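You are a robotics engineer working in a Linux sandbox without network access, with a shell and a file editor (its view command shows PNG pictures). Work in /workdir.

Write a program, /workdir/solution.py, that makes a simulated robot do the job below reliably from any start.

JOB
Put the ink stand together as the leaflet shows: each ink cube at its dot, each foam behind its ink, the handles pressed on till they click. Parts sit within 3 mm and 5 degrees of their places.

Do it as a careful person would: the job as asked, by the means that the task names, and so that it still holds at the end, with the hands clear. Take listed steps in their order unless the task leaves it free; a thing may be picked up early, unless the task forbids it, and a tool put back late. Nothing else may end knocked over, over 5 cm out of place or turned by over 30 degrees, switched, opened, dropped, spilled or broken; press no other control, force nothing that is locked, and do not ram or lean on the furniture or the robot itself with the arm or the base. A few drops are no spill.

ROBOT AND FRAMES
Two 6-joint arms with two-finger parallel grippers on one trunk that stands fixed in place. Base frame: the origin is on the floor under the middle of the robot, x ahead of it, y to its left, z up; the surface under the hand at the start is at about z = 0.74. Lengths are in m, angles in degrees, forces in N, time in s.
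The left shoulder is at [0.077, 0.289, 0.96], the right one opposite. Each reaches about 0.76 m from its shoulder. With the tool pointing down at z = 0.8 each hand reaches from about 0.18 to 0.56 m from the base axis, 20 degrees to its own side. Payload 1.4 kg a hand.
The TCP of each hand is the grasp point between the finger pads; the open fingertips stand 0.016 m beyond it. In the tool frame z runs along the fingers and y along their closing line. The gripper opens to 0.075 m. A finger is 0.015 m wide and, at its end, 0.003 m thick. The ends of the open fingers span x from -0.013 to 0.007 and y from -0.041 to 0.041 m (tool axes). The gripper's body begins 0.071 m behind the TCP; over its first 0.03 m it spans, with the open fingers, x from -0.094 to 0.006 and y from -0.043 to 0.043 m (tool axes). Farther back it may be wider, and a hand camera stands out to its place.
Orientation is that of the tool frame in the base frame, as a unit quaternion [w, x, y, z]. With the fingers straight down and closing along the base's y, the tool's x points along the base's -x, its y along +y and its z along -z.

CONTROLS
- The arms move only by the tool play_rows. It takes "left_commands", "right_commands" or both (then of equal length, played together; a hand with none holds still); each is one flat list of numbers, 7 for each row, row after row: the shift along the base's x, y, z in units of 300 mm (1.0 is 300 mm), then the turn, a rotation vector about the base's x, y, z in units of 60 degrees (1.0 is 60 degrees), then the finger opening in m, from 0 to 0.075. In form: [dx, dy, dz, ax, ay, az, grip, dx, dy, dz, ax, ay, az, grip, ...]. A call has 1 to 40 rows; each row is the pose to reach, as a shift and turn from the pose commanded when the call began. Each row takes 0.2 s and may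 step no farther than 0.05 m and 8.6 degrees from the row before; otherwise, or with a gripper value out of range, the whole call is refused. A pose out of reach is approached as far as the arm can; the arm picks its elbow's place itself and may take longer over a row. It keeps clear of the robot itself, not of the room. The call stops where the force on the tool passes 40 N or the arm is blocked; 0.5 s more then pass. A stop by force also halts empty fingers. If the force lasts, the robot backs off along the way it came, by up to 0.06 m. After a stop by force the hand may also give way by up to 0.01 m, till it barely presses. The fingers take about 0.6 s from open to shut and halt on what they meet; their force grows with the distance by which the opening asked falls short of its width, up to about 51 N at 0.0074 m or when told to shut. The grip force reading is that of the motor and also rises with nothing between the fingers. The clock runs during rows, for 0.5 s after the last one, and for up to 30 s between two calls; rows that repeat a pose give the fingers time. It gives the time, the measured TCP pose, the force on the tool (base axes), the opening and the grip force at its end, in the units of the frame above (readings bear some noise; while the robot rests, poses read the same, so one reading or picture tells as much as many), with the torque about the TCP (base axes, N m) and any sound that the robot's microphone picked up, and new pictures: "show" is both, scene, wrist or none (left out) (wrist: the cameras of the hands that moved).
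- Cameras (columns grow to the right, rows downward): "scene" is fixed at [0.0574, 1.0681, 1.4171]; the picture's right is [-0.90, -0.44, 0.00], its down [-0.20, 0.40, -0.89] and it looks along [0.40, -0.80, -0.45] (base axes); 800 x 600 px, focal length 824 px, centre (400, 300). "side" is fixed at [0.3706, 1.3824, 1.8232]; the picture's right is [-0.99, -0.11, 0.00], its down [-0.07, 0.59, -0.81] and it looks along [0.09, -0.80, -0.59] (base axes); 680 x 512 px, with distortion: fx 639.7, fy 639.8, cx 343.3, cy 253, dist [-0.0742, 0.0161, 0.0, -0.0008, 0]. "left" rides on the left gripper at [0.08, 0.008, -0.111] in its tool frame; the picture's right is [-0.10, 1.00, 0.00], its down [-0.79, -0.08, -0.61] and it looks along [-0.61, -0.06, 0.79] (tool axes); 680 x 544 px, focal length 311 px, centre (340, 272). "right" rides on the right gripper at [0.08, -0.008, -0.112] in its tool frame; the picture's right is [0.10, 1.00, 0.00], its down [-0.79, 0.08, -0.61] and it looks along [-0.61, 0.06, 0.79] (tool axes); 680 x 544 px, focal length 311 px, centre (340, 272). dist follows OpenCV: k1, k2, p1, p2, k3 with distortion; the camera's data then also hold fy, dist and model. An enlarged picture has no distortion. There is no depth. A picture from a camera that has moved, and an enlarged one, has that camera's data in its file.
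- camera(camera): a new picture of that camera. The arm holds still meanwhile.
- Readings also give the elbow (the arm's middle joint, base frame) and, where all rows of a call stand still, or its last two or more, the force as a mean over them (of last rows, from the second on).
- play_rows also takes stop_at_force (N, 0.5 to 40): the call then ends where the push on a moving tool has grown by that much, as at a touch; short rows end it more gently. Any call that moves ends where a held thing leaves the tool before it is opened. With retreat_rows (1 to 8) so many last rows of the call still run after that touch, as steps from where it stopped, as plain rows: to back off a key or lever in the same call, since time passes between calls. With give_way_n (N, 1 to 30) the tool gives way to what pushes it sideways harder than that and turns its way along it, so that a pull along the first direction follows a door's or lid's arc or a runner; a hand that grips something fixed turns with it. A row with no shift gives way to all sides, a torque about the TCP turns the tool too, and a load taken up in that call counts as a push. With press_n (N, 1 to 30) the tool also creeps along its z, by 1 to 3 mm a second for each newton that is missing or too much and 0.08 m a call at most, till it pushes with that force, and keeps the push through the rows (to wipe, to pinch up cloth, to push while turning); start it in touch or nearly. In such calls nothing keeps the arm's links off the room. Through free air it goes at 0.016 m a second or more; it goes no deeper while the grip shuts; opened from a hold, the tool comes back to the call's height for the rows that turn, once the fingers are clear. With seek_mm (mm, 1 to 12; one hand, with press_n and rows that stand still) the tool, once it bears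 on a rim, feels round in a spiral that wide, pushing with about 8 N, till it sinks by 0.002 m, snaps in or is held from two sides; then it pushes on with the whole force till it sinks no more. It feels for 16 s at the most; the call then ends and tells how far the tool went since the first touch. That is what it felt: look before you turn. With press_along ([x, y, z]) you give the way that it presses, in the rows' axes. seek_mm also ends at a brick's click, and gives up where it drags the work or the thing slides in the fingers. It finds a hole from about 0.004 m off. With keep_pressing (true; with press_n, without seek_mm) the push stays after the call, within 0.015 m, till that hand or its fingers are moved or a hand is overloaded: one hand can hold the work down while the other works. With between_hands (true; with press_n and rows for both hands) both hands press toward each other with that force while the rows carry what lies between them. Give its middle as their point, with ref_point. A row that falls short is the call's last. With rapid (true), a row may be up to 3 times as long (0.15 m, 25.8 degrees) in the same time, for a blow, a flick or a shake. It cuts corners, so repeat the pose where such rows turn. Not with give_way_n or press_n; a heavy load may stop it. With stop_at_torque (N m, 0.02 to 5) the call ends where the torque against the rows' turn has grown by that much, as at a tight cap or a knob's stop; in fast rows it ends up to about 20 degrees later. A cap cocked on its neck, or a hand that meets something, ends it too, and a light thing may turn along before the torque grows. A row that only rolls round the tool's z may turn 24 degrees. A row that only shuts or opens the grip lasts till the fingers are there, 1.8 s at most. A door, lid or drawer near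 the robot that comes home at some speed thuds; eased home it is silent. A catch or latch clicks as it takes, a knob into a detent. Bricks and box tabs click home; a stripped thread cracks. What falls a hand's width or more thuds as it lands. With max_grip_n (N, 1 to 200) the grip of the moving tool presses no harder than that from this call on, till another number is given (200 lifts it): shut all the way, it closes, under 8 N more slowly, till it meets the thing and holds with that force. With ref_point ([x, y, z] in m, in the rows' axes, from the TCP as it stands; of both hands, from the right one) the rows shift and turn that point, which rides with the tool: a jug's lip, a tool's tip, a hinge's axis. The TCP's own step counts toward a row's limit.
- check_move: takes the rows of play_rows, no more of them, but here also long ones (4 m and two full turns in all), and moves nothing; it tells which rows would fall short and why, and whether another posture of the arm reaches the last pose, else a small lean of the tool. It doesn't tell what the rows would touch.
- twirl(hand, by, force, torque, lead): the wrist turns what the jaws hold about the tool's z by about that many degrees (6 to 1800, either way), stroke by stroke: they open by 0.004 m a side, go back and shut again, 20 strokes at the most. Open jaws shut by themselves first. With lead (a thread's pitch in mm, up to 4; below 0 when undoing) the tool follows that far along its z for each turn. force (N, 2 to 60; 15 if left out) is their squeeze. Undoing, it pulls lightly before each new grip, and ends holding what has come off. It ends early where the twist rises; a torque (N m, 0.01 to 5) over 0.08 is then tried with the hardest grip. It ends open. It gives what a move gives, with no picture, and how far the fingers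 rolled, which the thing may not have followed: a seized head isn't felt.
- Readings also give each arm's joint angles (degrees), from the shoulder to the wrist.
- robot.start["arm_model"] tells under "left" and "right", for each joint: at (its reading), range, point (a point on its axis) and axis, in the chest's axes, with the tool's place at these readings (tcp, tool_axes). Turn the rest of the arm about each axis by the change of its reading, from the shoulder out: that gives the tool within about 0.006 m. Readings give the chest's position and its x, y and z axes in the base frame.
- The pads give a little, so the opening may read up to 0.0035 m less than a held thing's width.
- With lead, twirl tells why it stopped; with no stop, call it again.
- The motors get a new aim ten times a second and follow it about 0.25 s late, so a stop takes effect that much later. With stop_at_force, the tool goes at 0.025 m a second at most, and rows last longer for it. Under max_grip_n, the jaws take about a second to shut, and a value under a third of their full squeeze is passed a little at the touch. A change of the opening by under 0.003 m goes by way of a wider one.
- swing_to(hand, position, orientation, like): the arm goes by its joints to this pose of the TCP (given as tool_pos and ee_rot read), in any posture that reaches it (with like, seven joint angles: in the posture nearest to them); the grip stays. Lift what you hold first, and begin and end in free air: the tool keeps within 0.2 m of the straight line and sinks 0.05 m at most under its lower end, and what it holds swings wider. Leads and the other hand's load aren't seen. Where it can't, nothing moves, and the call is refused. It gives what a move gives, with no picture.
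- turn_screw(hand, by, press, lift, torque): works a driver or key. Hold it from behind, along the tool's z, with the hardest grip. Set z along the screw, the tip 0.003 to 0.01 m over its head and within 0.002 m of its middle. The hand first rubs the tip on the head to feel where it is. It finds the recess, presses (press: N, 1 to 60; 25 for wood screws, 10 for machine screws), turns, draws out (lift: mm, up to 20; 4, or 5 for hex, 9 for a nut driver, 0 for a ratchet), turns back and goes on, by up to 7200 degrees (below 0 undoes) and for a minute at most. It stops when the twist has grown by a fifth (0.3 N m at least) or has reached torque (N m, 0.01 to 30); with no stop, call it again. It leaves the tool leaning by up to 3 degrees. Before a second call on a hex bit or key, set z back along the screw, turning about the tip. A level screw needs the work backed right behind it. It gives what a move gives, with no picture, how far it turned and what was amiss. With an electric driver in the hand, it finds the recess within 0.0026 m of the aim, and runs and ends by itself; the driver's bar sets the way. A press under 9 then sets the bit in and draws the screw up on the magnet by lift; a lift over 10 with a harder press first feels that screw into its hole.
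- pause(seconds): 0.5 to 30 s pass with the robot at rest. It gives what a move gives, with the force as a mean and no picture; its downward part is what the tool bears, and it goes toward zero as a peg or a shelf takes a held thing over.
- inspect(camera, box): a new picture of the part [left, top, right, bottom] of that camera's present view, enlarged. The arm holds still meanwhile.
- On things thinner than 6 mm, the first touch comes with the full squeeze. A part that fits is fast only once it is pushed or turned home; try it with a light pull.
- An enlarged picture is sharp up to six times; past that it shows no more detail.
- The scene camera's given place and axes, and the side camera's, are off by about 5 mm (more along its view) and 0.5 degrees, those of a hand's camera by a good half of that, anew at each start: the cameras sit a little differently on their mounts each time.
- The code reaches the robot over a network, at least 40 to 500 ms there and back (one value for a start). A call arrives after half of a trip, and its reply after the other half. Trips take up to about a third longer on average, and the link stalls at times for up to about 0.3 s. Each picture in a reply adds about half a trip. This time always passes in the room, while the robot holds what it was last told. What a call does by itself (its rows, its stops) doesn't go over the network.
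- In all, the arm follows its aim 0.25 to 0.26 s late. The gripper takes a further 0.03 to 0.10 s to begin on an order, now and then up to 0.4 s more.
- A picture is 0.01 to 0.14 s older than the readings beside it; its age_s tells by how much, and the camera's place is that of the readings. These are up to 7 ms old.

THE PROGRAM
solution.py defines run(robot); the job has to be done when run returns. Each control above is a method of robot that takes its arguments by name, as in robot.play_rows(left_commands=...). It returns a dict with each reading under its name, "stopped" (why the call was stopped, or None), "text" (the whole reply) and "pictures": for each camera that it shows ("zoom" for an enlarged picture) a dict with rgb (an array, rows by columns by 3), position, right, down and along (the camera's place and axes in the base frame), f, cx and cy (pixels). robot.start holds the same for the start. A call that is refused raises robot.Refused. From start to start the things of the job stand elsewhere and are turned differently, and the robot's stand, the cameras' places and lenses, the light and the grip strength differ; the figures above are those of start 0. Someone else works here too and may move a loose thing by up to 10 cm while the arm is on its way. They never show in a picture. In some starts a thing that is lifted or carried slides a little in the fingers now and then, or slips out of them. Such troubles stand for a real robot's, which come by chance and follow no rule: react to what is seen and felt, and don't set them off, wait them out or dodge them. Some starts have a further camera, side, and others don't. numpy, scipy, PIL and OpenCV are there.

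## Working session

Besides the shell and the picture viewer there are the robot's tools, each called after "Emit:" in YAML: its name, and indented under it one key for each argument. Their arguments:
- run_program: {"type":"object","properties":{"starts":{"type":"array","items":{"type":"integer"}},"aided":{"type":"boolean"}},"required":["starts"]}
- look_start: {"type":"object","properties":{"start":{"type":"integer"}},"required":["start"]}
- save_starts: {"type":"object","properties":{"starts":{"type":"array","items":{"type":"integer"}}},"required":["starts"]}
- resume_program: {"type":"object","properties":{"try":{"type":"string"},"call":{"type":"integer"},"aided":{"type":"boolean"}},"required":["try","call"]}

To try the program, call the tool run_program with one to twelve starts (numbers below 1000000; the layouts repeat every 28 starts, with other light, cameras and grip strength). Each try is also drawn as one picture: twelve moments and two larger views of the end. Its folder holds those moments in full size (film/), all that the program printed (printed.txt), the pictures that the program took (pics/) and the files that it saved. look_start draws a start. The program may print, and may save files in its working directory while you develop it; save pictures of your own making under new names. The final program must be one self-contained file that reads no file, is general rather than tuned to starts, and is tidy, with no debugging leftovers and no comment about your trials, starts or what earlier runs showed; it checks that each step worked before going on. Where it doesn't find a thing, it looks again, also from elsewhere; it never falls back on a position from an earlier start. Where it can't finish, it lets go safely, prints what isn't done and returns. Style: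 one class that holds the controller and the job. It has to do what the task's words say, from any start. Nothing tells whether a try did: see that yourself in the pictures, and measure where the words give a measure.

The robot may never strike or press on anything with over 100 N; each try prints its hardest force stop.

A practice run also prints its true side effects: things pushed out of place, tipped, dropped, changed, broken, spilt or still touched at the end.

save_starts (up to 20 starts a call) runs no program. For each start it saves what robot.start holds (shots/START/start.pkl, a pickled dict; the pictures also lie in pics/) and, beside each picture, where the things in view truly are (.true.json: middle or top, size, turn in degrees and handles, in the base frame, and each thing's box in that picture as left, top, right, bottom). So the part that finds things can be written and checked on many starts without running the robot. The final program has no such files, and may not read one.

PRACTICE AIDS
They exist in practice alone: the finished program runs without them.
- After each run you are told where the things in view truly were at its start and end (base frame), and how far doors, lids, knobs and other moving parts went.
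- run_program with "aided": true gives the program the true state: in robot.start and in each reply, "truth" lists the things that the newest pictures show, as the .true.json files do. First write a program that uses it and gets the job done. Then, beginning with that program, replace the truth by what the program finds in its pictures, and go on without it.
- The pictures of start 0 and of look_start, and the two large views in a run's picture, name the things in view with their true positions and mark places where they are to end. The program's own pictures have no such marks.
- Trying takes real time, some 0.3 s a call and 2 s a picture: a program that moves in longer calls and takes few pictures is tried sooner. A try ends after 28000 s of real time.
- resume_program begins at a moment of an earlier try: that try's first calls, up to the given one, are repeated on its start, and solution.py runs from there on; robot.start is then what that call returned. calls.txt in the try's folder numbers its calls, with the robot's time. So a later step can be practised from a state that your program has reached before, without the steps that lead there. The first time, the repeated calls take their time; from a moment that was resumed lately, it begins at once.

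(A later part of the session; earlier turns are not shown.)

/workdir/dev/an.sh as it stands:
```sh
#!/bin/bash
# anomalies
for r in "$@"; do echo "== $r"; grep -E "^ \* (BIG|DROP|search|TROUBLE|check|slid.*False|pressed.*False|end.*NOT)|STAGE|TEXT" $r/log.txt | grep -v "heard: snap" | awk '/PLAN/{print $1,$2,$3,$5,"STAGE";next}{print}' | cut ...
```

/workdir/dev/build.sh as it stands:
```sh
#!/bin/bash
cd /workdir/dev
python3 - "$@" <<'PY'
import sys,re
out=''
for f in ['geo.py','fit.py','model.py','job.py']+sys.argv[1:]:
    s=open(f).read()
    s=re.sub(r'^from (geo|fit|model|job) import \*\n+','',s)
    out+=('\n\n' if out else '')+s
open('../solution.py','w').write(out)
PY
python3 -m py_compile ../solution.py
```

```bash
cd /workdir/dev; ./build.sh; cp ../solution.py /workdir/dev/solution_final1.py; awk 'length>120' ../solution.py | wc -l; python3 -m pyflakes ../solution.py 2>&1 | head; sed -n 1,40p ../solution.py; cat probe.py
```

```text
0
python3.13: No module named pyflakes
"""Put the ink stand together: ink cubes, uprights, bar, foams, and last the handles.

The arms are soft and read their place poorly, so the hands' cameras guide the work. The outlines of
the kit, of the fingers and of the part in hand are laid on the edges in each picture. That tells
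where the hand truly is, where the parts lie, how a part sits in the grip, and whether it has gone
into its seat. A part that no hand can both take and seat goes by way of a stop on the table.
"""

import itertools
import re
from contextlib import suppress
from types import SimpleNamespace as Record

import cv2
import numpy as np
from scipy.spatial import ConvexHull
from scipy.spatial.transform import Rotation

MM = 0.001
X, Y, Z = np.eye(3)


# ---------------------------------------------------------------- poses (4 x 4)

def frame(position=(0, 0, 0), yaw=0.0, pitch=0.0, roll=0.0):
    pose = np.eye(4)
    pose[:3, :3] = Rotation.from_euler("ZYX", [yaw, pitch, roll], degrees=True).as_matrix()
    pose[:3, 3] = position
    return pose


def inv(pose):
    out = np.eye(4)
    out[:3, :3] = pose[:3, :3].T
    out[:3, 3] = -pose[:3, :3].T @ pose[:3, 3]
    return out


def apply(pose, points):
    return np.asarray(points) @ pose[:3, :3].T + pose[:3, 3]
import pickle, time, os
_log=open('log.txt','w')
def log(*a):
    print(*a,file=_log,flush=True)
def f6(v):
    v=np.asarray(v);return '['+' '.join(f'{x*1000:.1f}' for x in v[:3])+' | '+' '.join(f'{x:.1f}' for x in np.degrees(v[3:]))+']'
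def fp(p):
    import warnings;warnings.simplefilter('ignore')
    e=Rotation.from_matrix(p[:3,:3]).as_euler('ZYX',degrees=True)
    return '('+' '.join(f'{x*1000:.1f}' for x in p[:3,3])+' | '+' '.join(f'{x:.1f}' for x in e)+')'
def overlay(view,camera,bodies,others):
    im=view.rgb[...,::-1].copy();im=(255*(im/255.)**.7).astype(np.uint8)
    rows,px,n,l=image_lines(view,camera,visible_lines(camera,bodies,others))
    for p in px: cv2.circle(im,tuple(np.round(p*16).astype(int)),10,(0,255,255),-1,cv2.LINE_AA,4)
    return im
_ti=Trouble.__init__
def _logged(s,m): log(' * TROUBLE',m);_ti(s,m)
Trouble.__init__=_logged
class Probe(InkStandJob):
    n=0;calls=0;truth={}
    def call(s,control,**kw):
        s.calls+=1;r=super().call(control,**kw)
        if r.get('truth'): s.truth=r['truth']
        for line in r['text'].split('\n'):
            if line and not line.startswith(('time_s','left_','right_','left joints','right joints','chest','pic','Pic','truth')) and (control not in('camera','inspect') or 'heard' in line): log('   TEXT',s.calls,line[:300])
        return r
    def play(s,arm,aims,**kw):
        try: return super().play(arm,aims,**kw)
        finally:
            rd=s.reading(arm)
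            log(f"  play#{s.calls} t={s.state['time_s']:.1f} {arm.hand[0]} n={len(aims)} read",' '.join(f'{x*1000:.1f}' for x in rd[:3,3]),'lag',f6(gap(arm.aim,rd)),'op',round(s.opening(arm)*1000,1),'F',s.state[arm.hand+'_wrist_force'],kw or '')
    def calibrate(s,arm):
        m=arm.mount;super().calibrate(arm);log('calib',arm.hand,arm.calibrated,f6(gap(m,arm.mount)))
    def snapshot(s):
        st={k:x for k,x in vars(s).items() if k not in('robot','state')};st['state']={k:x for k,x in s.state.items() if k!='pictures'};return st
    def pictures(s,arm,spots=()):
        v=super().pictures(arm,spots)
        pickle.dump((s.snapshot(),arm,spots,[(cv2.imencode('.png',x.rgb,[16,1])[1],x.told,x.f,x.centre) for x in v]),open(f'S{s.n:03d}.pkl','wb'))
        return v
    def true_of(s,i):
        T=s.truth['things'] if isinstance(s.truth,dict) else s.truth
        for t in T:
            if t['name']=='ink stand base': s.tb=np.array(t['centre'])+.011*Z
        if hasattr(s,'tb'):
            k='handle' if i.kind=='dauber' else i.kind
            c=apply(inv(s.base.pose),apply(i.pose,PARTS[k].middle+(.015*Z if i.kind=='dauber' else 0)))
            c2=[(np.linalg.norm(np.array(t['centre'])-s.tb-c),t) for t in T if k in t['name']]
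            if c2:
                t=min(c2,key=lambda e:e[0])[1];log('     truth',i.kind,'est-true',((c-np.array(t['centre'])+s.tb)*1000).round(1),'tilt',t['tilt'],round(tilt_of(i.pose),1))
    def look(s,arm,spots=()):
        before=s.tool(arm);t=time.process_time();old={id(i):(i.grasp if i is arm.held else i.pose).copy() for i in s.fixtures+s.parts};s.n+=1
        sight=super().look(arm,spots)
        log(f'look{s.n} #{s.calls} {arm.hand[0]} cpu={time.process_time()-t:.1f} surprise',f6(gap(before,s.tool(arm))),' '.join(f'{i.kind[:3]}{i.support:.2f}/{i.seen:.0f}'+('!LOST' if i.lost else '') for i in s.fixtures+s.parts if getattr(i,'seen',0)>8))
        for i in s.fixtures+s.parts:
            g=gap(old[id(i)],i.grasp if i is arm.held else i.pose)
            big=np.abs(g[:3]).max()>4e-3 or np.abs(g[3:]).max()>.1
            if i is arm.held or np.abs(g[:3]).max()>1e-3: log(' * BIG' if big else '    ','held' if i is arm.held else 'moved',i.kind,f6(g),fp(i.pose),f'look{s.n}')
        if s.truth and s.in_work: s.true_of(s.in_work)
        for k,v in enumerate(sight.views):
            cv2.imwrite(f'L{s.n:03d}_{k}.jpg',overlay(v,sight.camera,s.things(),sight.hand))
        return sight
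    def confirmed(s,sight,kind,g,*a,**k):
        r=super().confirmed(sight,kind,g,*a,**k)
        if g: log(f'spot {kind} n={len(g)}','ASKEW' if a and a[0] is ASKEW else '',*[f'\n      {fp(i.pose)} {i.merit:.0f} {None if i.colour is None else (i.colour.round(),round(hue_of(i.colour)))}' for i in r])
        return r
    def advance(s,part):
        pickle.dump((s.snapshot(),None,None,[]),open(f'A{s.calls:03d}.pkl','wb'));t=time.process_time()
        log('ADVANCE',part.kind,'try',part.tries,'call',s.calls,'look',s.n)
        try: super().advance(part)
        finally: log(' * end',part.kind,'placed' if part.placed else 'NOT PLACED',f6(gap(place_of(part.seat),part.pose)),f'{getattr(part,"support",0):.2f} cpu={time.process_time()-t:.0f}')
    def take(s,part,v):
        t=v.pose@inv(v.grasp);e=place_of(v.seat)@inv(v.grasp)
        def ang(t): return f'yaw {np.degrees(np.arctan2(-t[0,1],t[1,1])):.0f} lean {np.degrees(np.arctan2(-t[2,0],-t[2,2])):.0f}'
        log('PLAN',part.kind,v.arm.hand,f'cost {v.cost:.2f}',ang(t),'->',ang(e),'w',v.width,'STAGE' if v.seat is not part.seat else '',fp(v.pose));super().take(part,v)
    def come_down(s,arm,tool,points,tol,tries):
        c=s.calls;super().come_down(arm,tool,points,tol,tries)
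        log('   down x%d'%(s.calls-c),((apply(tool,points)-apply(s.tool(arm),points)).ravel()*1000).round(1))
    def slide_in(s,arm,nudge):
        p=arm.held;super().slide_in(arm,nudge);log(' * slid',f6(gap(place_of(p.seat),p.pose)),s.has_entered(p),f'{p.scale:.3f}' if p.kind=='foam' else '')
    def press_on(s,arm,nudge):
        p=arm.held;super().press_on(arm,nudge);log(' * pressed',p.kind,f6(gap(place_of(p.seat),p.pose)),s.has_entered(p))
    def check_stand(s):
        r=super().check_stand();log(' * check',' '.join(f'{i.kind[:3]}{i.support:.2f}/{i.seen:.0f}'+('' if i.placed else '!!') for i in s.parts));return r
def fix(j):
    j.plinth=body('plinth',frame(TABLE*Z))
    if j.base and not j.base.placed: j.base.placed,j.base.seat,j.base.play=True,seat_on(j.board,(0,0,0),0),np.eye(4)
    for i in j.fixtures+j.parts:
        i.tried=getattr(i,'tried',[])
        i.shape=i.shape if i.rides and i.kind=='foam' else SHAPES[i.kind]
        for d in (LEVEL,ASKEW):
            if i.doubt is not None and np.array_equal(i.doubt,d): i.doubt=d
def restore(robot,run,name,cls=None):
    st,arm,spots,vs=pickle.load(open(f'/workdir/runs/{run}/{name}.pkl','rb'))
    j=Probe.__new__(cls or Probe);vars(j).update(st);j.robot=robot;j.state.update(robot.start)
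    fix(j)
    return j,arm,spots
def run(robot):
    Probe(robot).run()
```

```bash
cd /workdir/dev; ./build.sh probe.py
```

```text
(no output)
```

Emit:
run_program:
  starts: [123,124,125,126,127,128,129,130,131,132,133,134]

```text
start 123: the program ran to its end; ended at 668 s after 508 calls; force stops 0; side effects: none; picture: runs/029_start123/film.png
truly, at the start (base frame, m): beech upright middle [0.49, 0.295, 0.785], turned -90.0 degrees; beech upright middle [0.49, 0.375, 0.785], turned -90.0 degrees; well bar middle [0.605, 0.327, 0.765], turned -90.0 degrees; mint green ink cube middle [0.47, -0.148, 0.76], turned -90.0 degrees; mint green blending foam middle [0.541, -0.205, 0.756], turned -67.0 degrees; teal ink cube middle [0.47, -0.216, 0.76], turned -90.0 degrees; teal blending foam middle [0.535, -0.08, 0.756], turned -90.0 degrees; blue ink cube middle [0.47, -0.08, 0.76], turned -90.0 degrees; blue blending foam middle [0.535, -0.148, 0.756], turned -90.0 degrees; beech handle middle [0.6, -0.08, 0.78], turned -90.0 degrees; beech handle middle [0.6, -0.148, 0.78], turned -90.0 degrees; beech handle middle [0.6, -0.216, 0.78], turned -90.0 degrees; ink stand base middle [0.492, 0.095, 0.76], turned -90.0 degrees; ink project board middle [0.565, 0.095, 0.751], turned -90.0 degrees
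truly, at the end (base frame, m): beech upright middle [0.527, -0.007, 0.793], turned -90.0 degrees; beech upright middle [0.527, 0.197, 0.793], turned -90.0 degrees; well bar middle [0.527, 0.096, 0.822], turned -90.0 degrees; mint green ink cube middle [0.46, 0.154, 0.772], turned -90.0 degrees; mint green blending foam middle [0.526, 0.156, 0.83], turned -66.0 degrees; teal ink cube middle [0.46, 0.095, 0.772], turned -91.0 degrees; teal blending foam middle [0.527, 0.097, 0.83], turned -99.0 degrees; blue ink cube middle [0.46, 0.036, 0.772], turned -90.0 degrees; blue blending foam middle [0.528, 0.037, 0.83], turned -45.0 degrees; beech handle middle [0.526, 0.156, 0.87], turned -105.0 degrees; beech handle middle [0.527, 0.097, 0.87], turned -45.0 degrees; beech handle middle [0.528, 0.037, 0.87], turned -60.0 degrees; ink stand base middle [0.492, 0.095, 0.76], turned -90.0 degrees; teal tea towel middle [0.507, 0.607, 0.749], its own corners [[0.405, 0.729, 0.741], [0.416, 0.485, 0.741], [0.596, 0.482, 0.742], [0.607, 0.727, 0.741]], 53% lying open; ink project board middle [0.565, 0.095, 0.751], turned -90.0 degrees
The ink stand is together.

start 124: the program ran to its end; ended at 647 s after 396 calls; force stops 0; side effects: none; picture: runs/029_start124/film.png
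truly, at the start (base frame, m): beech upright middle [0.49, 0.245, 0.785], turned -90.0 degrees; beech upright middle [0.49, 0.325, 0.785], turned -90.0 degrees; well bar middle [0.605, 0.277, 0.765], turned -90.0 degrees; mint green ink cube middle [0.47, -0.198, 0.76], turned -90.0 degrees; mint green blending foam middle [0.535, -0.266, 0.756], turned -90.0 degrees; teal ink cube middle [0.47, -0.266, 0.76], turned -90.0 degrees; teal blending foam middle [0.535, -0.13, 0.756], turned -90.0 degrees; blue ink cube middle [0.461, -0.12, 0.76], turned 75.0 degrees; blue blending foam middle [0.535, -0.198, 0.756], turned -90.0 degrees; beech handle middle [0.611, -0.139, 0.78], turned -39.0 degrees; beech handle middle [0.6, -0.198, 0.78], turned -90.0 degrees; beech handle middle [0.6, -0.266, 0.78], turned -90.0 degrees; ink stand base middle [0.492, 0.045, 0.76], turned -90.0 degrees; ink project board middle [0.565, 0.045, 0.751], turned -90.0 degrees
truly, at the end (base frame, m): beech upright middle [0.527, -0.057, 0.793], turned -90.0 degrees; beech upright middle [0.527, 0.147, 0.793], turned -90.0 degrees; well bar middle [0.527, 0.045, 0.822], turned -90.0 degrees; mint green ink cube middle [0.461, 0.105, 0.772], turned -90.0 degrees; mint green blending foam middle [0.528, 0.106, 0.83], turned -62.0 degrees; teal ink cube middle [0.461, 0.046, 0.772], turned -90.0 degrees; teal blending foam middle [0.528, 0.047, 0.83], turned -104.0 degrees; blue ink cube middle [0.459, -0.014, 0.772], turned 0.0 degrees; blue blending foam middle [0.528, -0.015, 0.83], turned -89.0 degrees; beech handle middle [0.528, 0.106, 0.87], turned 6.0 degrees; beech handle middle [0.528, 0.047, 0.87], turned -60.0 degrees; beech handle middle [0.528, -0.015, 0.87], turned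 -90.0 degrees; teal tea towel middle [0.507, 0.557, 0.749], its own corners [[0.405, 0.679, 0.741], [0.416, 0.435, 0.741], [0.596, 0.432, 0.742], [0.607, 0.677, 0.741]], 53% lying open; ink stand base middle [0.492, 0.045, 0.76], turned -90.0 degrees
The ink stand is together.

start 125: the program ran to its end; ended at 650 s after 445 calls; force stops 0; side effects: none; picture: runs/029_start125/film.png
truly, at the start (base frame, m): beech upright middle [0.49, 0.145, 0.785], turned -90.0 degrees; beech upright middle [0.49, 0.225, 0.785], turned -90.0 degrees; well bar middle [0.605, 0.177, 0.765], turned -90.0 degrees; mint green ink cube middle [0.475, -0.311, 0.76], turned 89.0 degrees; mint green blending foam middle [0.535, -0.366, 0.756], turned -90.0 degrees; teal ink cube middle [0.47, -0.366, 0.76], turned -90.0 degrees; teal blending foam middle [0.546, -0.211, 0.756], turned -116.0 degrees; blue ink cube middle [0.47, -0.23, 0.76], turned -90.0 degrees; blue blending foam middle [0.535, -0.298, 0.756], turned -90.0 degrees; beech handle middle [0.6, -0.23, 0.78], turned -90.0 degrees; beech handle middle [0.6, -0.298, 0.78], turned -90.0 degrees; beech handle middle [0.6, -0.366, 0.78], turned -90.0 degrees; ink stand base middle [0.492, -0.055, 0.76], turned -90.0 degrees; ink project board middle [0.565, -0.055, 0.751], turned -90.0 degrees
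truly, at the end (base frame, m): beech upright middle [0.527, -0.157, 0.793], turned -90.0 degrees; beech upright middle [0.527, 0.047, 0.793], turned -90.0 degrees; well bar middle [0.527, -0.055, 0.822], turned -90.0 degrees; mint green ink cube middle [0.46, 0.005, 0.772], turned 90.0 degrees; mint green blending foam middle [0.527, 0.006, 0.83], turned -74.0 degrees; teal ink cube middle [0.46, -0.055, 0.772], turned -90.0 degrees; teal blending foam middle [0.528, -0.055, 0.83], turned -176.0 degrees; blue ink cube middle [0.46, -0.115, 0.772], turned -90.0 degrees; blue blending foam middle [0.529, -0.115, 0.83], turned -90.0 degrees; beech handle middle [0.527, 0.006, 0.87], turned -75.0 degrees; beech handle middle [0.528, -0.055, 0.87], turned -59.0 degrees; beech handle middle [0.529, -0.115, 0.87], turned -89.0 degrees; teal tea towel middle [0.507, 0.457, 0.749], its own corners [[0.405, 0.579, 0.741], [0.416, 0.335, 0.741], [0.596, 0.332, 0.742], [0.607, 0.577, 0.741]], 53% lying open; ink stand base middle [0.492, -0.055, 0.76], turned -90.0 degrees
The ink stand is together.

start 126: the program ran to its end; ended at 786 s after 441 calls; force stops 0; side effects: none; picture: runs/029_start126/film.png
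truly, at the start (base frame, m): beech upright middle [0.49, 0.195, 0.785], turned -90.0 degrees; beech upright middle [0.49, 0.275, 0.785], turned -90.0 degrees; well bar middle [0.605, 0.227, 0.765], turned -90.0 degrees; mint green ink cube middle [0.47, -0.248, 0.76], turned -90.0 degrees; mint green blending foam middle [0.535, -0.316, 0.756], turned -90.0 degrees; teal ink cube middle [0.47, -0.316, 0.76], turned -90.0 degrees; teal blending foam middle [0.519, -0.176, 0.756], turned 86.0 degrees; blue ink cube middle [0.47, -0.18, 0.76], turned -90.0 degrees; blue blending foam middle [0.535, -0.248, 0.756], turned -90.0 degrees; beech handle middle [0.603, -0.164, 0.78], turned 127.0 degrees; beech handle middle [0.6, -0.248, 0.78], turned -90.0 degrees; beech handle middle [0.589, -0.304, 0.78], turned -104.0 degrees; ink stand base middle [0.492, -0.005, 0.76], turned -90.0 degrees; ink project board middle [0.565, -0.005, 0.751], turned -90.0 degrees
truly, at the end (base frame, m): beech upright middle [0.527, -0.107, 0.793], turned -90.0 degrees; beech upright middle [0.527, 0.097, 0.793], turned -90.0 degrees; well bar middle [0.527, -0.004, 0.822], turned -90.0 degrees; mint green ink cube middle [0.46, 0.054, 0.772], turned -90.0 degrees; mint green blending foam middle [0.527, 0.057, 0.83], turned -75.0 degrees; teal ink cube middle [0.46, -0.004, 0.772], turned -90.0 degrees; teal blending foam middle [0.526, -0.003, 0.83], turned 27.0 degrees; blue ink cube middle [0.461, -0.064, 0.772], turned -90.0 degrees; blue blending foam middle [0.526, -0.063, 0.83], turned -73.0 degrees; beech handle middle [0.527, 0.057, 0.87], turned 142.0 degrees; beech handle middle [0.526, -0.003, 0.87], turned -60.0 degrees; beech handle middle [0.526, -0.063, 0.87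], turned -104.0 degrees; teal tea towel middle [0.506, 0.507, 0.749], its own corners [[0.404, 0.629, 0.741], [0.416, 0.385, 0.741], [0.596, 0.383, 0.742], [0.606, 0.628, 0.741]], 53% lying open; ink stand base middle [0.492, -0.005, 0.76], turned -90.0 degrees
The ink stand is together.

start 127: the program ran to its end; ended at 582 s after 428 calls; force stops 0; side effects: none; picture: runs/029_start127/film.png
truly, at the start (base frame, m): beech upright middle [0.49, 0.245, 0.785], turned -90.0 degrees; beech upright middle [0.49, 0.325, 0.785], turned -90.0 degrees; well bar middle [0.605, 0.277, 0.765], turned -90.0 degrees; mint green ink cube middle [0.47, -0.198, 0.76], turned -90.0 degrees; mint green blending foam middle [0.533, -0.252, 0.756], turned 13.0 degrees; teal ink cube middle [0.47, -0.266, 0.76], turned -90.0 degrees; teal blending foam middle [0.535, -0.13, 0.756], turned -90.0 degrees; blue ink cube middle [0.47, -0.13, 0.76], turned -90.0 degrees; blue blending foam middle [0.535, -0.198, 0.756], turned -90.0 degrees; beech handle middle [0.6, -0.13, 0.78], turned -90.0 degrees; beech handle middle [0.6, -0.198, 0.78], turned -90.0 degrees; beech handle middle [0.6, -0.266, 0.78], turned -90.0 degrees; ink stand base middle [0.492, 0.045, 0.76], turned -90.0 degrees; ink project board middle [0.565, 0.045, 0.751], turned -90.0 degrees
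truly, at the end (base frame, m): beech upright middle [0.527, -0.057, 0.793], turned -90.0 degrees; beech upright middle [0.527, 0.147, 0.793], turned -90.0 degrees; well bar middle [0.527, 0.044, 0.822], turned -90.0 degrees; mint green ink cube middle [0.46, 0.105, 0.772], turned -89.0 degrees; mint green blending foam middle [0.528, 0.105, 0.83], turned 42.0 degrees; teal ink cube middle [0.46, 0.045, 0.772], turned -90.0 degrees; teal blending foam middle [0.527, 0.046, 0.83], turned -121.0 degrees; blue ink cube middle [0.461, -0.016, 0.772], turned -90.0 degrees; blue blending foam middle [0.527, -0.016, 0.83], turned -46.0 degrees; beech handle middle [0.528, 0.105, 0.87], turned -90.0 degrees; beech handle middle [0.527, 0.046, 0.87], turned -60.0 degrees; beech handle middle [0.527, -0.016, 0.87], turned -75.0 degrees; teal tea towel middle [0.507, 0.557, 0.749], its own corners [[0.405, 0.679, 0.741], [0.416, 0.435, 0.741], [0.596, 0.432, 0.743], [0.607, 0.677, 0.741]], 53% lying open; ink stand base middle [0.492, 0.045, 0.76], turned -90.0 degrees
The ink stand is together.

start 128: the program ran to its end; ended at 609 s after 433 calls; force stops 0; side effects: none; picture: runs/029_start128/film.png
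truly, at the start (base frame, m): beech upright middle [0.49, 0.195, 0.785], turned -90.0 degrees; beech upright middle [0.49, 0.275, 0.785], turned -90.0 degrees; well bar middle [0.605, 0.227, 0.765], turned -90.0 degrees; mint green ink cube middle [0.47, -0.248, 0.76], turned -90.0 degrees; mint green blending foam middle [0.535, -0.316, 0.756], turned -90.0 degrees; teal ink cube middle [0.484, -0.302, 0.76], turned 75.0 degrees; teal blending foam middle [0.535, -0.18, 0.756], turned -90.0 degrees; blue ink cube middle [0.47, -0.18, 0.76], turned -90.0 degrees; blue blending foam middle [0.535, -0.248, 0.756], turned -90.0 degrees; beech handle middle [0.6, -0.18, 0.78], turned -90.0 degrees; beech handle middle [0.6, -0.248, 0.78], turned -90.0 degrees; beech handle middle [0.6, -0.316, 0.78], turned -90.0 degrees; ink stand base middle [0.492, -0.005, 0.76], turned -90.0 degrees; ink project board middle [0.565, -0.005, 0.751], turned -90.0 degrees
truly, at the end (base frame, m): beech upright middle [0.528, -0.107, 0.793], turned -90.0 degrees; beech upright middle [0.528, 0.097, 0.793], turned -90.0 degrees; well bar middle [0.527, -0.005, 0.822], turned -90.0 degrees; mint green ink cube middle [0.459, 0.055, 0.772], turned -90.0 degrees; mint green blending foam middle [0.528, 0.056, 0.83], turned -75.0 degrees; teal ink cube middle [0.46, -0.006, 0.772], turned 1.0 degrees; teal blending foam middle [0.526, -0.005, 0.83], turned -136.0 degrees; blue ink cube middle [0.46, -0.064, 0.772], turned -89.0 degrees; blue blending foam middle [0.527, -0.065, 0.83], turned -90.0 degrees; beech handle middle [0.528, 0.056, 0.87], turned -75.0 degrees; beech handle middle [0.526, -0.005, 0.87], turned -60.0 degrees; beech handle middle [0.527, -0.065, 0.87], turned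 -90.0 degrees; teal tea towel middle [0.507, 0.507, 0.749], its own corners [[0.405, 0.629, 0.741], [0.416, 0.385, 0.741], [0.596, 0.382, 0.742], [0.607, 0.627, 0.741]], 53% lying open; ink stand base middle [0.492, -0.005, 0.76], turned -90.0 degrees
The ink stand is together.

start 129: the program ran to its end; ended at 561 s after 416 calls; force stops 0; side effects: none; picture: runs/029_start129/film.png
truly, at the start (base frame, m): beech upright middle [0.49, 0.245, 0.785], turned -90.0 degrees; beech upright middle [0.49, 0.325, 0.785], turned -90.0 degrees; well bar middle [0.605, 0.277, 0.765], turned -90.0 degrees; mint green ink cube middle [0.47, -0.198, 0.76], turned -90.0 degrees; mint green blending foam middle [0.534, -0.249, 0.756], turned -86.0 degrees; teal ink cube middle [0.47, -0.266, 0.76], turned -90.0 degrees; teal blending foam middle [0.523, -0.12, 0.756], turned -138.0 degrees; blue ink cube middle [0.47, -0.13, 0.76], turned -90.0 degrees; blue blending foam middle [0.535, -0.198, 0.756], turned -90.0 degrees; beech handle middle [0.59, -0.13, 0.78], turned -60.0 degrees; beech handle middle [0.6, -0.198, 0.78], turned -90.0 degrees; beech handle middle [0.6, -0.266, 0.78], turned -90.0 degrees; ink stand base middle [0.492, 0.045, 0.76], turned -90.0 degrees; ink project board middle [0.565, 0.045, 0.751], turned -90.0 degrees
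truly, at the end (base frame, m): beech upright middle [0.527, -0.057, 0.793], turned -90.0 degrees; beech upright middle [0.527, 0.147, 0.793], turned -90.0 degrees; well bar middle [0.526, 0.045, 0.822], turned -90.0 degrees; mint green ink cube middle [0.459, 0.105, 0.772], turned -90.0 degrees; mint green blending foam middle [0.526, 0.106, 0.83], turned -57.0 degrees; teal ink cube middle [0.46, 0.045, 0.772], turned -89.0 degrees; teal blending foam middle [0.526, 0.046, 0.83], turned 178.0 degrees; blue ink cube middle [0.461, -0.014, 0.772], turned -90.0 degrees; blue blending foam middle [0.526, -0.015, 0.83], turned -91.0 degrees; beech handle middle [0.526, 0.106, 0.87], turned -15.0 degrees; beech handle middle [0.526, 0.046, 0.87], turned -75.0 degrees; beech handle middle [0.526, -0.015, 0.87], turned -60.0 degrees; teal tea towel middle [0.507, 0.557, 0.749], its own corners [[0.405, 0.679, 0.741], [0.416, 0.435, 0.741], [0.596, 0.432, 0.742], [0.607, 0.677, 0.741]], 53% lying open; ink stand base middle [0.492, 0.045, 0.76], turned -90.0 degrees
The ink stand is together.

start 130: the program ran to its end; ended at 545 s after 430 calls; force stops 0; side effects: none; picture: runs/029_start130/film.png
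truly, at the start (base frame, m): beech upright middle [0.49, 0.195, 0.785], turned -90.0 degrees; beech upright middle [0.49, 0.275, 0.785], turned -90.0 degrees; well bar middle [0.605, 0.227, 0.765], turned -90.0 degrees; mint green ink cube middle [0.47, -0.248, 0.76], turned -90.0 degrees; mint green blending foam middle [0.535, -0.316, 0.756], turned -90.0 degrees; teal ink cube middle [0.47, -0.316, 0.76], turned -90.0 degrees; teal blending foam middle [0.535, -0.18, 0.756], turned -90.0 degrees; blue ink cube middle [0.47, -0.18, 0.76], turned -90.0 degrees; blue blending foam middle [0.535, -0.248, 0.756], turned -90.0 degrees; beech handle middle [0.595, -0.163, 0.78], turned -62.0 degrees; beech handle middle [0.586, -0.258, 0.78], turned -141.0 degrees; beech handle middle [0.6, -0.316, 0.78], turned -90.0 degrees; ink stand base middle [0.492, -0.005, 0.76], turned -90.0 degrees; ink project board middle [0.565, -0.005, 0.751], turned -90.0 degrees
truly, at the end (base frame, m): beech upright middle [0.527, -0.107, 0.793], turned -90.0 degrees; beech upright middle [0.527, 0.097, 0.793], turned -90.0 degrees; well bar middle [0.527, -0.005, 0.822], turned -90.0 degrees; mint green ink cube middle [0.46, 0.056, 0.772], turned -90.0 degrees; mint green blending foam middle [0.528, 0.057, 0.83], turned -75.0 degrees; teal ink cube middle [0.461, -0.005, 0.772], turned -90.0 degrees; teal blending foam middle [0.527, -0.003, 0.83], turned -56.0 degrees; blue ink cube middle [0.461, -0.066, 0.772], turned -90.0 degrees; blue blending foam middle [0.528, -0.064, 0.83], turned -91.0 degrees; beech handle middle [0.528, 0.057, 0.87], turned -62.0 degrees; beech handle middle [0.527, -0.003, 0.87], turned -110.0 degrees; beech handle middle [0.528, -0.064, 0.87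], turned -90.0 degrees; teal tea towel middle [0.507, 0.507, 0.749], its own corners [[0.405, 0.629, 0.741], [0.416, 0.385, 0.741], [0.596, 0.382, 0.742], [0.607, 0.627, 0.741]], 53% lying open; ink stand base middle [0.492, -0.005, 0.76], turned -90.0 degrees
The ink stand is together.

start 131: the program ran to its end; ended at 583 s after 439 calls; force stops 0; side effects: none; picture: runs/029_start131/film.png
truly, at the start (base frame, m): beech upright middle [0.49, 0.195, 0.785], turned -90.0 degrees; beech upright middle [0.49, 0.275, 0.785], turned -90.0 degrees; well bar middle [0.605, 0.227, 0.765], turned -90.0 degrees; mint green ink cube middle [0.47, -0.248, 0.76], turned -90.0 degrees; mint green blending foam middle [0.535, -0.316, 0.756], turned -90.0 degrees; teal ink cube middle [0.452, -0.307, 0.76], turned 158.0 degrees; teal blending foam middle [0.535, -0.18, 0.756], turned -90.0 degrees; blue ink cube middle [0.47, -0.18, 0.76], turned -90.0 degrees; blue blending foam middle [0.535, -0.248, 0.756], turned -90.0 degrees; beech handle middle [0.588, -0.192, 0.78], turned 26.0 degrees; beech handle middle [0.6, -0.248, 0.78], turned -90.0 degrees; beech handle middle [0.6, -0.316, 0.78], turned -90.0 degrees; ink stand base middle [0.492, -0.005, 0.76], turned -90.0 degrees; ink project board middle [0.565, -0.005, 0.751], turned -90.0 degrees
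truly, at the end (base frame, m): beech upright middle [0.528, -0.107, 0.793], turned -90.0 degrees; beech upright middle [0.527, 0.097, 0.793], turned -90.0 degrees; well bar middle [0.527, -0.005, 0.822], turned -90.0 degrees; mint green ink cube middle [0.46, 0.056, 0.772], turned -90.0 degrees; mint green blending foam middle [0.528, 0.056, 0.83], turned -42.0 degrees; teal ink cube middle [0.46, -0.004, 0.772], turned -180.0 degrees; teal blending foam middle [0.528, -0.003, 0.83], turned -78.0 degrees; blue ink cube middle [0.459, -0.065, 0.772], turned -90.0 degrees; blue blending foam middle [0.527, -0.065, 0.83], turned -90.0 degrees; beech handle middle [0.528, 0.056, 0.87], turned 56.0 degrees; beech handle middle [0.528, -0.003, 0.87], turned -74.0 degrees; beech handle middle [0.527, -0.065, 0.87], turned -90.0 degrees; teal tea towel middle [0.507, 0.507, 0.749], its own corners [[0.405, 0.629, 0.741], [0.416, 0.385, 0.741], [0.596, 0.382, 0.742], [0.607, 0.627, 0.741]], 53% lying open; ink stand base middle [0.492, -0.005, 0.76], turned -90.0 degrees
The ink stand is together.

start 132: the program ran to its end; ended at 563 s after 420 calls; force stops 0; side effects: none; picture: runs/029_start132/film.png
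truly, at the start (base frame, m): beech upright middle [0.49, 0.245, 0.785], turned -90.0 degrees; beech upright middle [0.49, 0.325, 0.785], turned -90.0 degrees; well bar middle [0.605, 0.277, 0.765], turned -90.0 degrees; mint green ink cube middle [0.47, -0.198, 0.76], turned -90.0 degrees; mint green blending foam middle [0.535, -0.266, 0.756], turned -90.0 degrees; teal ink cube middle [0.477, -0.284, 0.76], turned -50.0 degrees; teal blending foam middle [0.541, -0.116, 0.756], turned 36.0 degrees; blue ink cube middle [0.478, -0.13, 0.76], turned -99.0 degrees; blue blending foam middle [0.533, -0.181, 0.756], turned 95.0 degrees; beech handle middle [0.6, -0.13, 0.78], turned -90.0 degrees; beech handle middle [0.6, -0.198, 0.78], turned -90.0 degrees; beech handle middle [0.6, -0.266, 0.78], turned -90.0 degrees; ink stand base middle [0.492, 0.045, 0.76], turned -90.0 degrees; ink project board middle [0.565, 0.045, 0.751], turned -90.0 degrees
truly, at the end (base frame, m): beech upright middle [0.526, -0.057, 0.793], turned -90.0 degrees; beech upright middle [0.527, 0.147, 0.793], turned -90.0 degrees; well bar middle [0.526, 0.046, 0.822], turned -90.0 degrees; mint green ink cube middle [0.459, 0.106, 0.772], turned -90.0 degrees; mint green blending foam middle [0.527, 0.107, 0.83], turned -76.0 degrees; teal ink cube middle [0.459, 0.046, 0.772], turned -90.0 degrees; teal blending foam middle [0.526, 0.047, 0.83], turned -41.0 degrees; blue ink cube middle [0.46, -0.015, 0.772], turned -90.0 degrees; blue blending foam middle [0.525, -0.013, 0.83], turned 139.0 degrees; beech handle middle [0.527, 0.107, 0.87], turned -60.0 degrees; beech handle middle [0.526, 0.047, 0.87], turned -75.0 degrees; beech handle middle [0.525, -0.013, 0.87], turned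 -75.0 degrees; teal tea towel middle [0.507, 0.557, 0.749], its own corners [[0.405, 0.679, 0.741], [0.416, 0.435, 0.741], [0.596, 0.432, 0.742], [0.607, 0.677, 0.741]], 53% lying open; ink stand base middle [0.492, 0.045, 0.76], turned -90.0 degrees
The ink stand is together.

start 133: the program ran to its end; ended at 622 s after 462 calls; force stops 0; side effects: none; picture: runs/029_start133/film.png
truly, at the start (base frame, m): beech upright middle [0.49, 0.195, 0.785], turned -90.0 degrees; beech upright middle [0.49, 0.275, 0.785], turned -90.0 degrees; well bar middle [0.605, 0.227, 0.765], turned -90.0 degrees; mint green ink cube middle [0.47, -0.248, 0.76], turned -90.0 degrees; mint green blending foam middle [0.535, -0.316, 0.756], turned -90.0 degrees; teal ink cube middle [0.46, -0.326, 0.76], turned -129.0 degrees; teal blending foam middle [0.535, -0.18, 0.756], turned -90.0 degrees; blue ink cube middle [0.465, -0.165, 0.76], turned -132.0 degrees; blue blending foam middle [0.535, -0.248, 0.756], turned -90.0 degrees; beech handle middle [0.6, -0.18, 0.78], turned -90.0 degrees; beech handle middle [0.6, -0.248, 0.78], turned -90.0 degrees; beech handle middle [0.6, -0.316, 0.78], turned -90.0 degrees; ink stand base middle [0.492, -0.005, 0.76], turned -90.0 degrees; ink project board middle [0.565, -0.005, 0.751], turned -90.0 degrees
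truly, at the end (base frame, m): beech upright middle [0.527, -0.107, 0.793], turned -89.0 degrees; beech upright middle [0.527, 0.097, 0.793], turned -91.0 degrees; well bar middle [0.527, -0.005, 0.822], turned -90.0 degrees; mint green ink cube middle [0.46, 0.056, 0.772], turned -90.0 degrees; mint green blending foam middle [0.528, 0.056, 0.83], turned -45.0 degrees; teal ink cube middle [0.46, -0.005, 0.772], turned -90.0 degrees; teal blending foam middle [0.526, -0.004, 0.83], turned -156.0 degrees; blue ink cube middle [0.46, -0.066, 0.772], turned 180.0 degrees; blue blending foam middle [0.527, -0.066, 0.83], turned -88.0 degrees; beech handle middle [0.528, 0.056, 0.87], turned -60.0 degrees; beech handle middle [0.526, -0.004, 0.87], turned -90.0 degrees; beech handle middle [0.527, -0.066, 0.87], turned -75.0 degrees; teal tea towel middle [0.506, 0.507, 0.749], its own corners [[0.404, 0.629, 0.741], [0.416, 0.385, 0.741], [0.596, 0.383, 0.742], [0.606, 0.628, 0.741]], 53% lying open; ink stand base middle [0.492, -0.005, 0.76], turned -90.0 degrees
The ink stand is together.

start 134: the program ran to its end; ended at 652 s after 410 calls; force stops 0; side effects: none; picture: runs/029_start134/film.png
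truly, at the start (base frame, m): beech upright middle [0.49, 0.245, 0.785], turned -90.0 degrees; beech upright middle [0.49, 0.325, 0.785], turned -90.0 degrees; well bar middle [0.605, 0.277, 0.765], turned -90.0 degrees; mint green ink cube middle [0.482, -0.214, 0.76], turned 151.0 degrees; mint green blending foam middle [0.535, -0.266, 0.756], turned -90.0 degrees; teal ink cube middle [0.47, -0.266, 0.76], turned -90.0 degrees; teal blending foam middle [0.535, -0.13, 0.756], turned -90.0 degrees; blue ink cube middle [0.47, -0.13, 0.76], turned -90.0 degrees; blue blending foam middle [0.535, -0.198, 0.756], turned -90.0 degrees; beech handle middle [0.608, -0.14, 0.78], turned -106.0 degrees; beech handle middle [0.6, -0.198, 0.78], turned -90.0 degrees; beech handle middle [0.6, -0.266, 0.78], turned -90.0 degrees; ink stand base middle [0.492, 0.045, 0.76], turned -90.0 degrees; ink project board middle [0.565, 0.045, 0.751], turned -90.0 degrees
truly, at the end (base frame, m): beech upright middle [0.527, -0.057, 0.793], turned -90.0 degrees; beech upright middle [0.528, 0.147, 0.793], turned -90.0 degrees; well bar middle [0.528, 0.045, 0.822], turned -90.0 degrees; mint green ink cube middle [0.459, 0.106, 0.772], turned -180.0 degrees; mint green blending foam middle [0.529, 0.107, 0.83], turned -82.0 degrees; teal ink cube middle [0.461, 0.046, 0.772], turned 180.0 degrees; teal blending foam middle [0.529, 0.046, 0.83], turned -121.0 degrees; blue ink cube middle [0.461, -0.015, 0.772], turned -90.0 degrees; blue blending foam middle [0.529, -0.015, 0.83], turned -90.0 degrees; beech handle middle [0.529, 0.107, 0.87], turned -61.0 degrees; beech handle middle [0.529, 0.046, 0.87], turned -75.0 degrees; beech handle middle [0.529, -0.015, 0.87], turned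 -60.0 degrees; teal tea towel middle [0.507, 0.557, 0.749], its own corners [[0.405, 0.679, 0.741], [0.416, 0.435, 0.741], [0.596, 0.432, 0.742], [0.607, 0.677, 0.741]], 53% lying open; ink stand base middle [0.492, 0.045, 0.76], turned -90.0 degrees
Trying again: the foam isn't where it was.
The ink stand is together.
```

```bash
cd /workdir/runs; ../dev/an.sh 029_start* | head -120
```

```text
== 029_start123
PLAN cube right 0.00 STAGE
 * end cube NOT PLACED [-109.4 -148.6 -21.0 | 0.0 0.0 -0.8] 0.77 cpu=3
 * BIG held upright [0.6 0.1 4.3 | -0.3 -2.2 -0.6] (528.2 -12.4 783.7 | 0.3 -2.1 -0.2) look32
PLAN bar left 17.18 STAGE
 * end bar NOT PLACED [-38.1 272.8 -53.0 | 0.0 0.0 0.1] 0.75 cpu=11
PLAN foam right 0.26 STAGE
 * end foam NOT PLACED [-177.9 -148.9 -83.0 | 0.0 -0.0 0.5] 0.87 cpu=8
PLAN handle right 1.51 STAGE
 * end handle NOT PLACED [-174.0 -148.9 -98.0 | 0.0 -0.0 0.6] 0.90 cpu=5
 * pressed handle [2.1 1.8 0.0 | 0.6 -0.9 -0.1] False
 * check cub0.71/42 cub0.82/48 cub0.88/40 upr0.71/21 upr0.71/20 bar0.68/183 dau0.87/41 dau0.84/49 dau0.83/35
== 029_start124
 * check cub0.65/42 cub0.90/54 cub0.82/40 upr0.91/18 upr0.79/17 bar0.63/189 dau0.85/40 dau0.87/48 dau0.70/35
== 029_start125
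 * BIG moved cube [0.8 58.9 0.0 | -0.0 0.0 9.9] (484.4 -285.4 749.0 | 98.9 -0.0 0.0) look11
PLAN upright left 0.00 STAGE
 * end upright NOT PLACED [-186.4 191.2 -19.0 | 0.0 -0.0 0.0] 0.88 cpu=4
PLAN bar left 19.78 STAGE
 * end bar NOT PLACED [-36.7 274.0 -53.0 | 0.0 0.0 -0.1] 0.60 cpu=13
 * check cub0.65/42 cub0.92/54 cub0.81/40 upr0.57/16 upr0.86/14 bar0.76/197 dau0.77/36 dau0.79/48 dau0.65/32
== 029_start126
PLAN upright left 0.00 STAGE
 * end upright NOT PLACED [-191.8 125.0 -19.0 | 0.0 -0.0 -0.1] 0.81 cpu=3
PLAN bar left 20.95 STAGE
 * end bar NOT PLACED [-36.6 276.1 -53.0 | -0.0 0.0 0.3] 0.79 cpu=9
 * check cub0.71/42 cub0.96/54 cub0.81/39 upr0.67/15 upr0.68/14 bar0.67/194 dau0.68/37 dau0.76/48 dau0.63/33
== 029_start127
PLAN bar left 24.73 STAGE
 * end bar NOT PLACED [-37.1 274.4 -53.0 | 0.0 0.0 0.0] 0.67 cpu=9
PLAN handle right 1.44 STAGE
 * end handle NOT PLACED [-194.7 -88.9 -98.0 | -0.0 -0.0 0.2] 0.91 cpu=6
 * check cub0.67/42 cub0.92/54 cub0.82/40 upr0.94/18 upr0.73/18 bar0.62/186 dau0.82/42 dau0.82/49 dau0.79/37
== 029_start128
PLAN upright left 0.00 STAGE
 * end upright NOT PLACED [-182.3 135.3 -19.0 | 0.0 -0.0 -0.1] 0.82 cpu=3
PLAN bar left 20.04 STAGE
 * end bar NOT PLACED [-33.8 273.2 -53.0 | 0.0 0.0 0.0] 0.62 cpu=10
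 * check cub0.66/42 cub0.89/54 cub0.81/39 upr0.65/17 upr0.69/15 bar0.60/192 dau0.80/39 dau0.86/48 dau0.74/34
== 029_start129
 * slid [1.6 -1.2 12.6 | -0.2 -1.0 -0.2] False 
PLAN bar left 20.05 STAGE
 * end bar NOT PLACED [-39.6 272.0 -53.0 | 0.0 -0.0 -0.1] 0.70 cpu=12
 * check cub0.76/42 cub0.85/53 cub0.82/40 upr0.94/18 upr0.60/17 bar0.52/190 dau0.84/40 dau0.89/49 dau0.82/33
== 029_start130
PLAN upright left 0.00 STAGE
 * end upright NOT PLACED [-175.9 130.9 -19.0 | 0.0 -0.0 -0.5] 0.95 cpu=3
PLAN bar left 18.26 STAGE
 * end bar NOT PLACED [-34.7 274.2 -53.0 | 0.0 0.0 0.0] 0.81 cpu=10
 * check cub0.64/42 cub0.97/53 cub0.82/39 upr0.88/17 upr0.85/16 bar0.74/190 dau0.80/35 dau0.75/49 dau0.81/26
== 029_start131
PLAN upright left 0.00 STAGE
 * end upright NOT PLACED [-204.3 105.5 -19.0 | 0.0 -0.0 -0.6] 0.88 cpu=4
PLAN bar left 16.97 STAGE
 * end bar NOT PLACED [-36.0 273.9 -53.0 | 0.0 -0.0 0.1] 0.65 cpu=13
 * slid [1.5 -4.5 11.6 | -1.1 -0.4 0.2] False 
 * check cub0.74/42 cub0.92/54 cub0.81/40 upr0.91/17 upr0.72/16 bar0.63/193 dau0.79/36 dau0.83/49 dau0.73/33
== 029_start132
PLAN bar left 21.99 STAGE
 * end bar NOT PLACED [-39.9 272.1 -53.0 | 0.0 0.0 0.1] 0.69 cpu=10
 * check cub0.64/42 cub0.88/54 cub0.82/40 upr0.97/17 upr0.55/16 bar0.63/190 dau0.86/36 dau0.84/49 dau0.81/27
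== 029_start133
 * BIG held cube [-0.2 0.2 4.7 | -0.6 -3.0 0.1] (477.1 -21.0 785.2 | -0.7 -3.2 0.7) look16
PLAN upright left 0.00 STAGE
 * end upright NOT PLACED [-191.5 122.3 -19.0 | 0.0 -0.0 -0.7] 0.85 cpu=3
PLAN bar left 19.68 STAGE
 * end bar NOT PLACED [-36.8 273.3 -53.0 | 0.0 0.0 0.0] 0.67 cpu=10
 * BIG held foam [2.7 -0.2 -4.8 | 0.2 0.5 -0.1] (543.9 -330.0 751.7 | -45.3 0.2 -0.5) look60
 * BIG held foam [-3.4 0.1 4.8 | 0.0 -1.4 -0.0] (550.8 -329.5 768.9 | -45.2 -0.6 0.1) look61
 * check cub0.65/42 cub0.89/54 cub0.81/40 upr0.96/16 upr0.49/15 bar0.69/195 dau0.79/33 dau0.81/49 dau0.65/29
== 029_start134
PLAN bar left 19.71 STAGE
 * end bar NOT PLACED [-40.5 272.6 -53.0 | 0.0 0.0 -0.0] 0.76 cpu=10
 * BIG moved foam [-62.7 69.5 0.0 | 0.0 -0.0 15.0] (471.3 -184.8 749.0 | 0.2 0.0 0.0) look53
 * TROUBLE the foam isn't where it was
 * end foam NOT PLACED [-55.0 -301.7 -74.0 | 0.0 -0.0 0.2] 0.79 cpu=6
 * check cub0.65/42 cub0.86/54 cub0.81/40 upr0.91/17 upr0.45/17 bar0.52/191 dau0.77/37 dau0.79/49 dau0.65/31
```

View /workdir/runs/029_start134/film.png

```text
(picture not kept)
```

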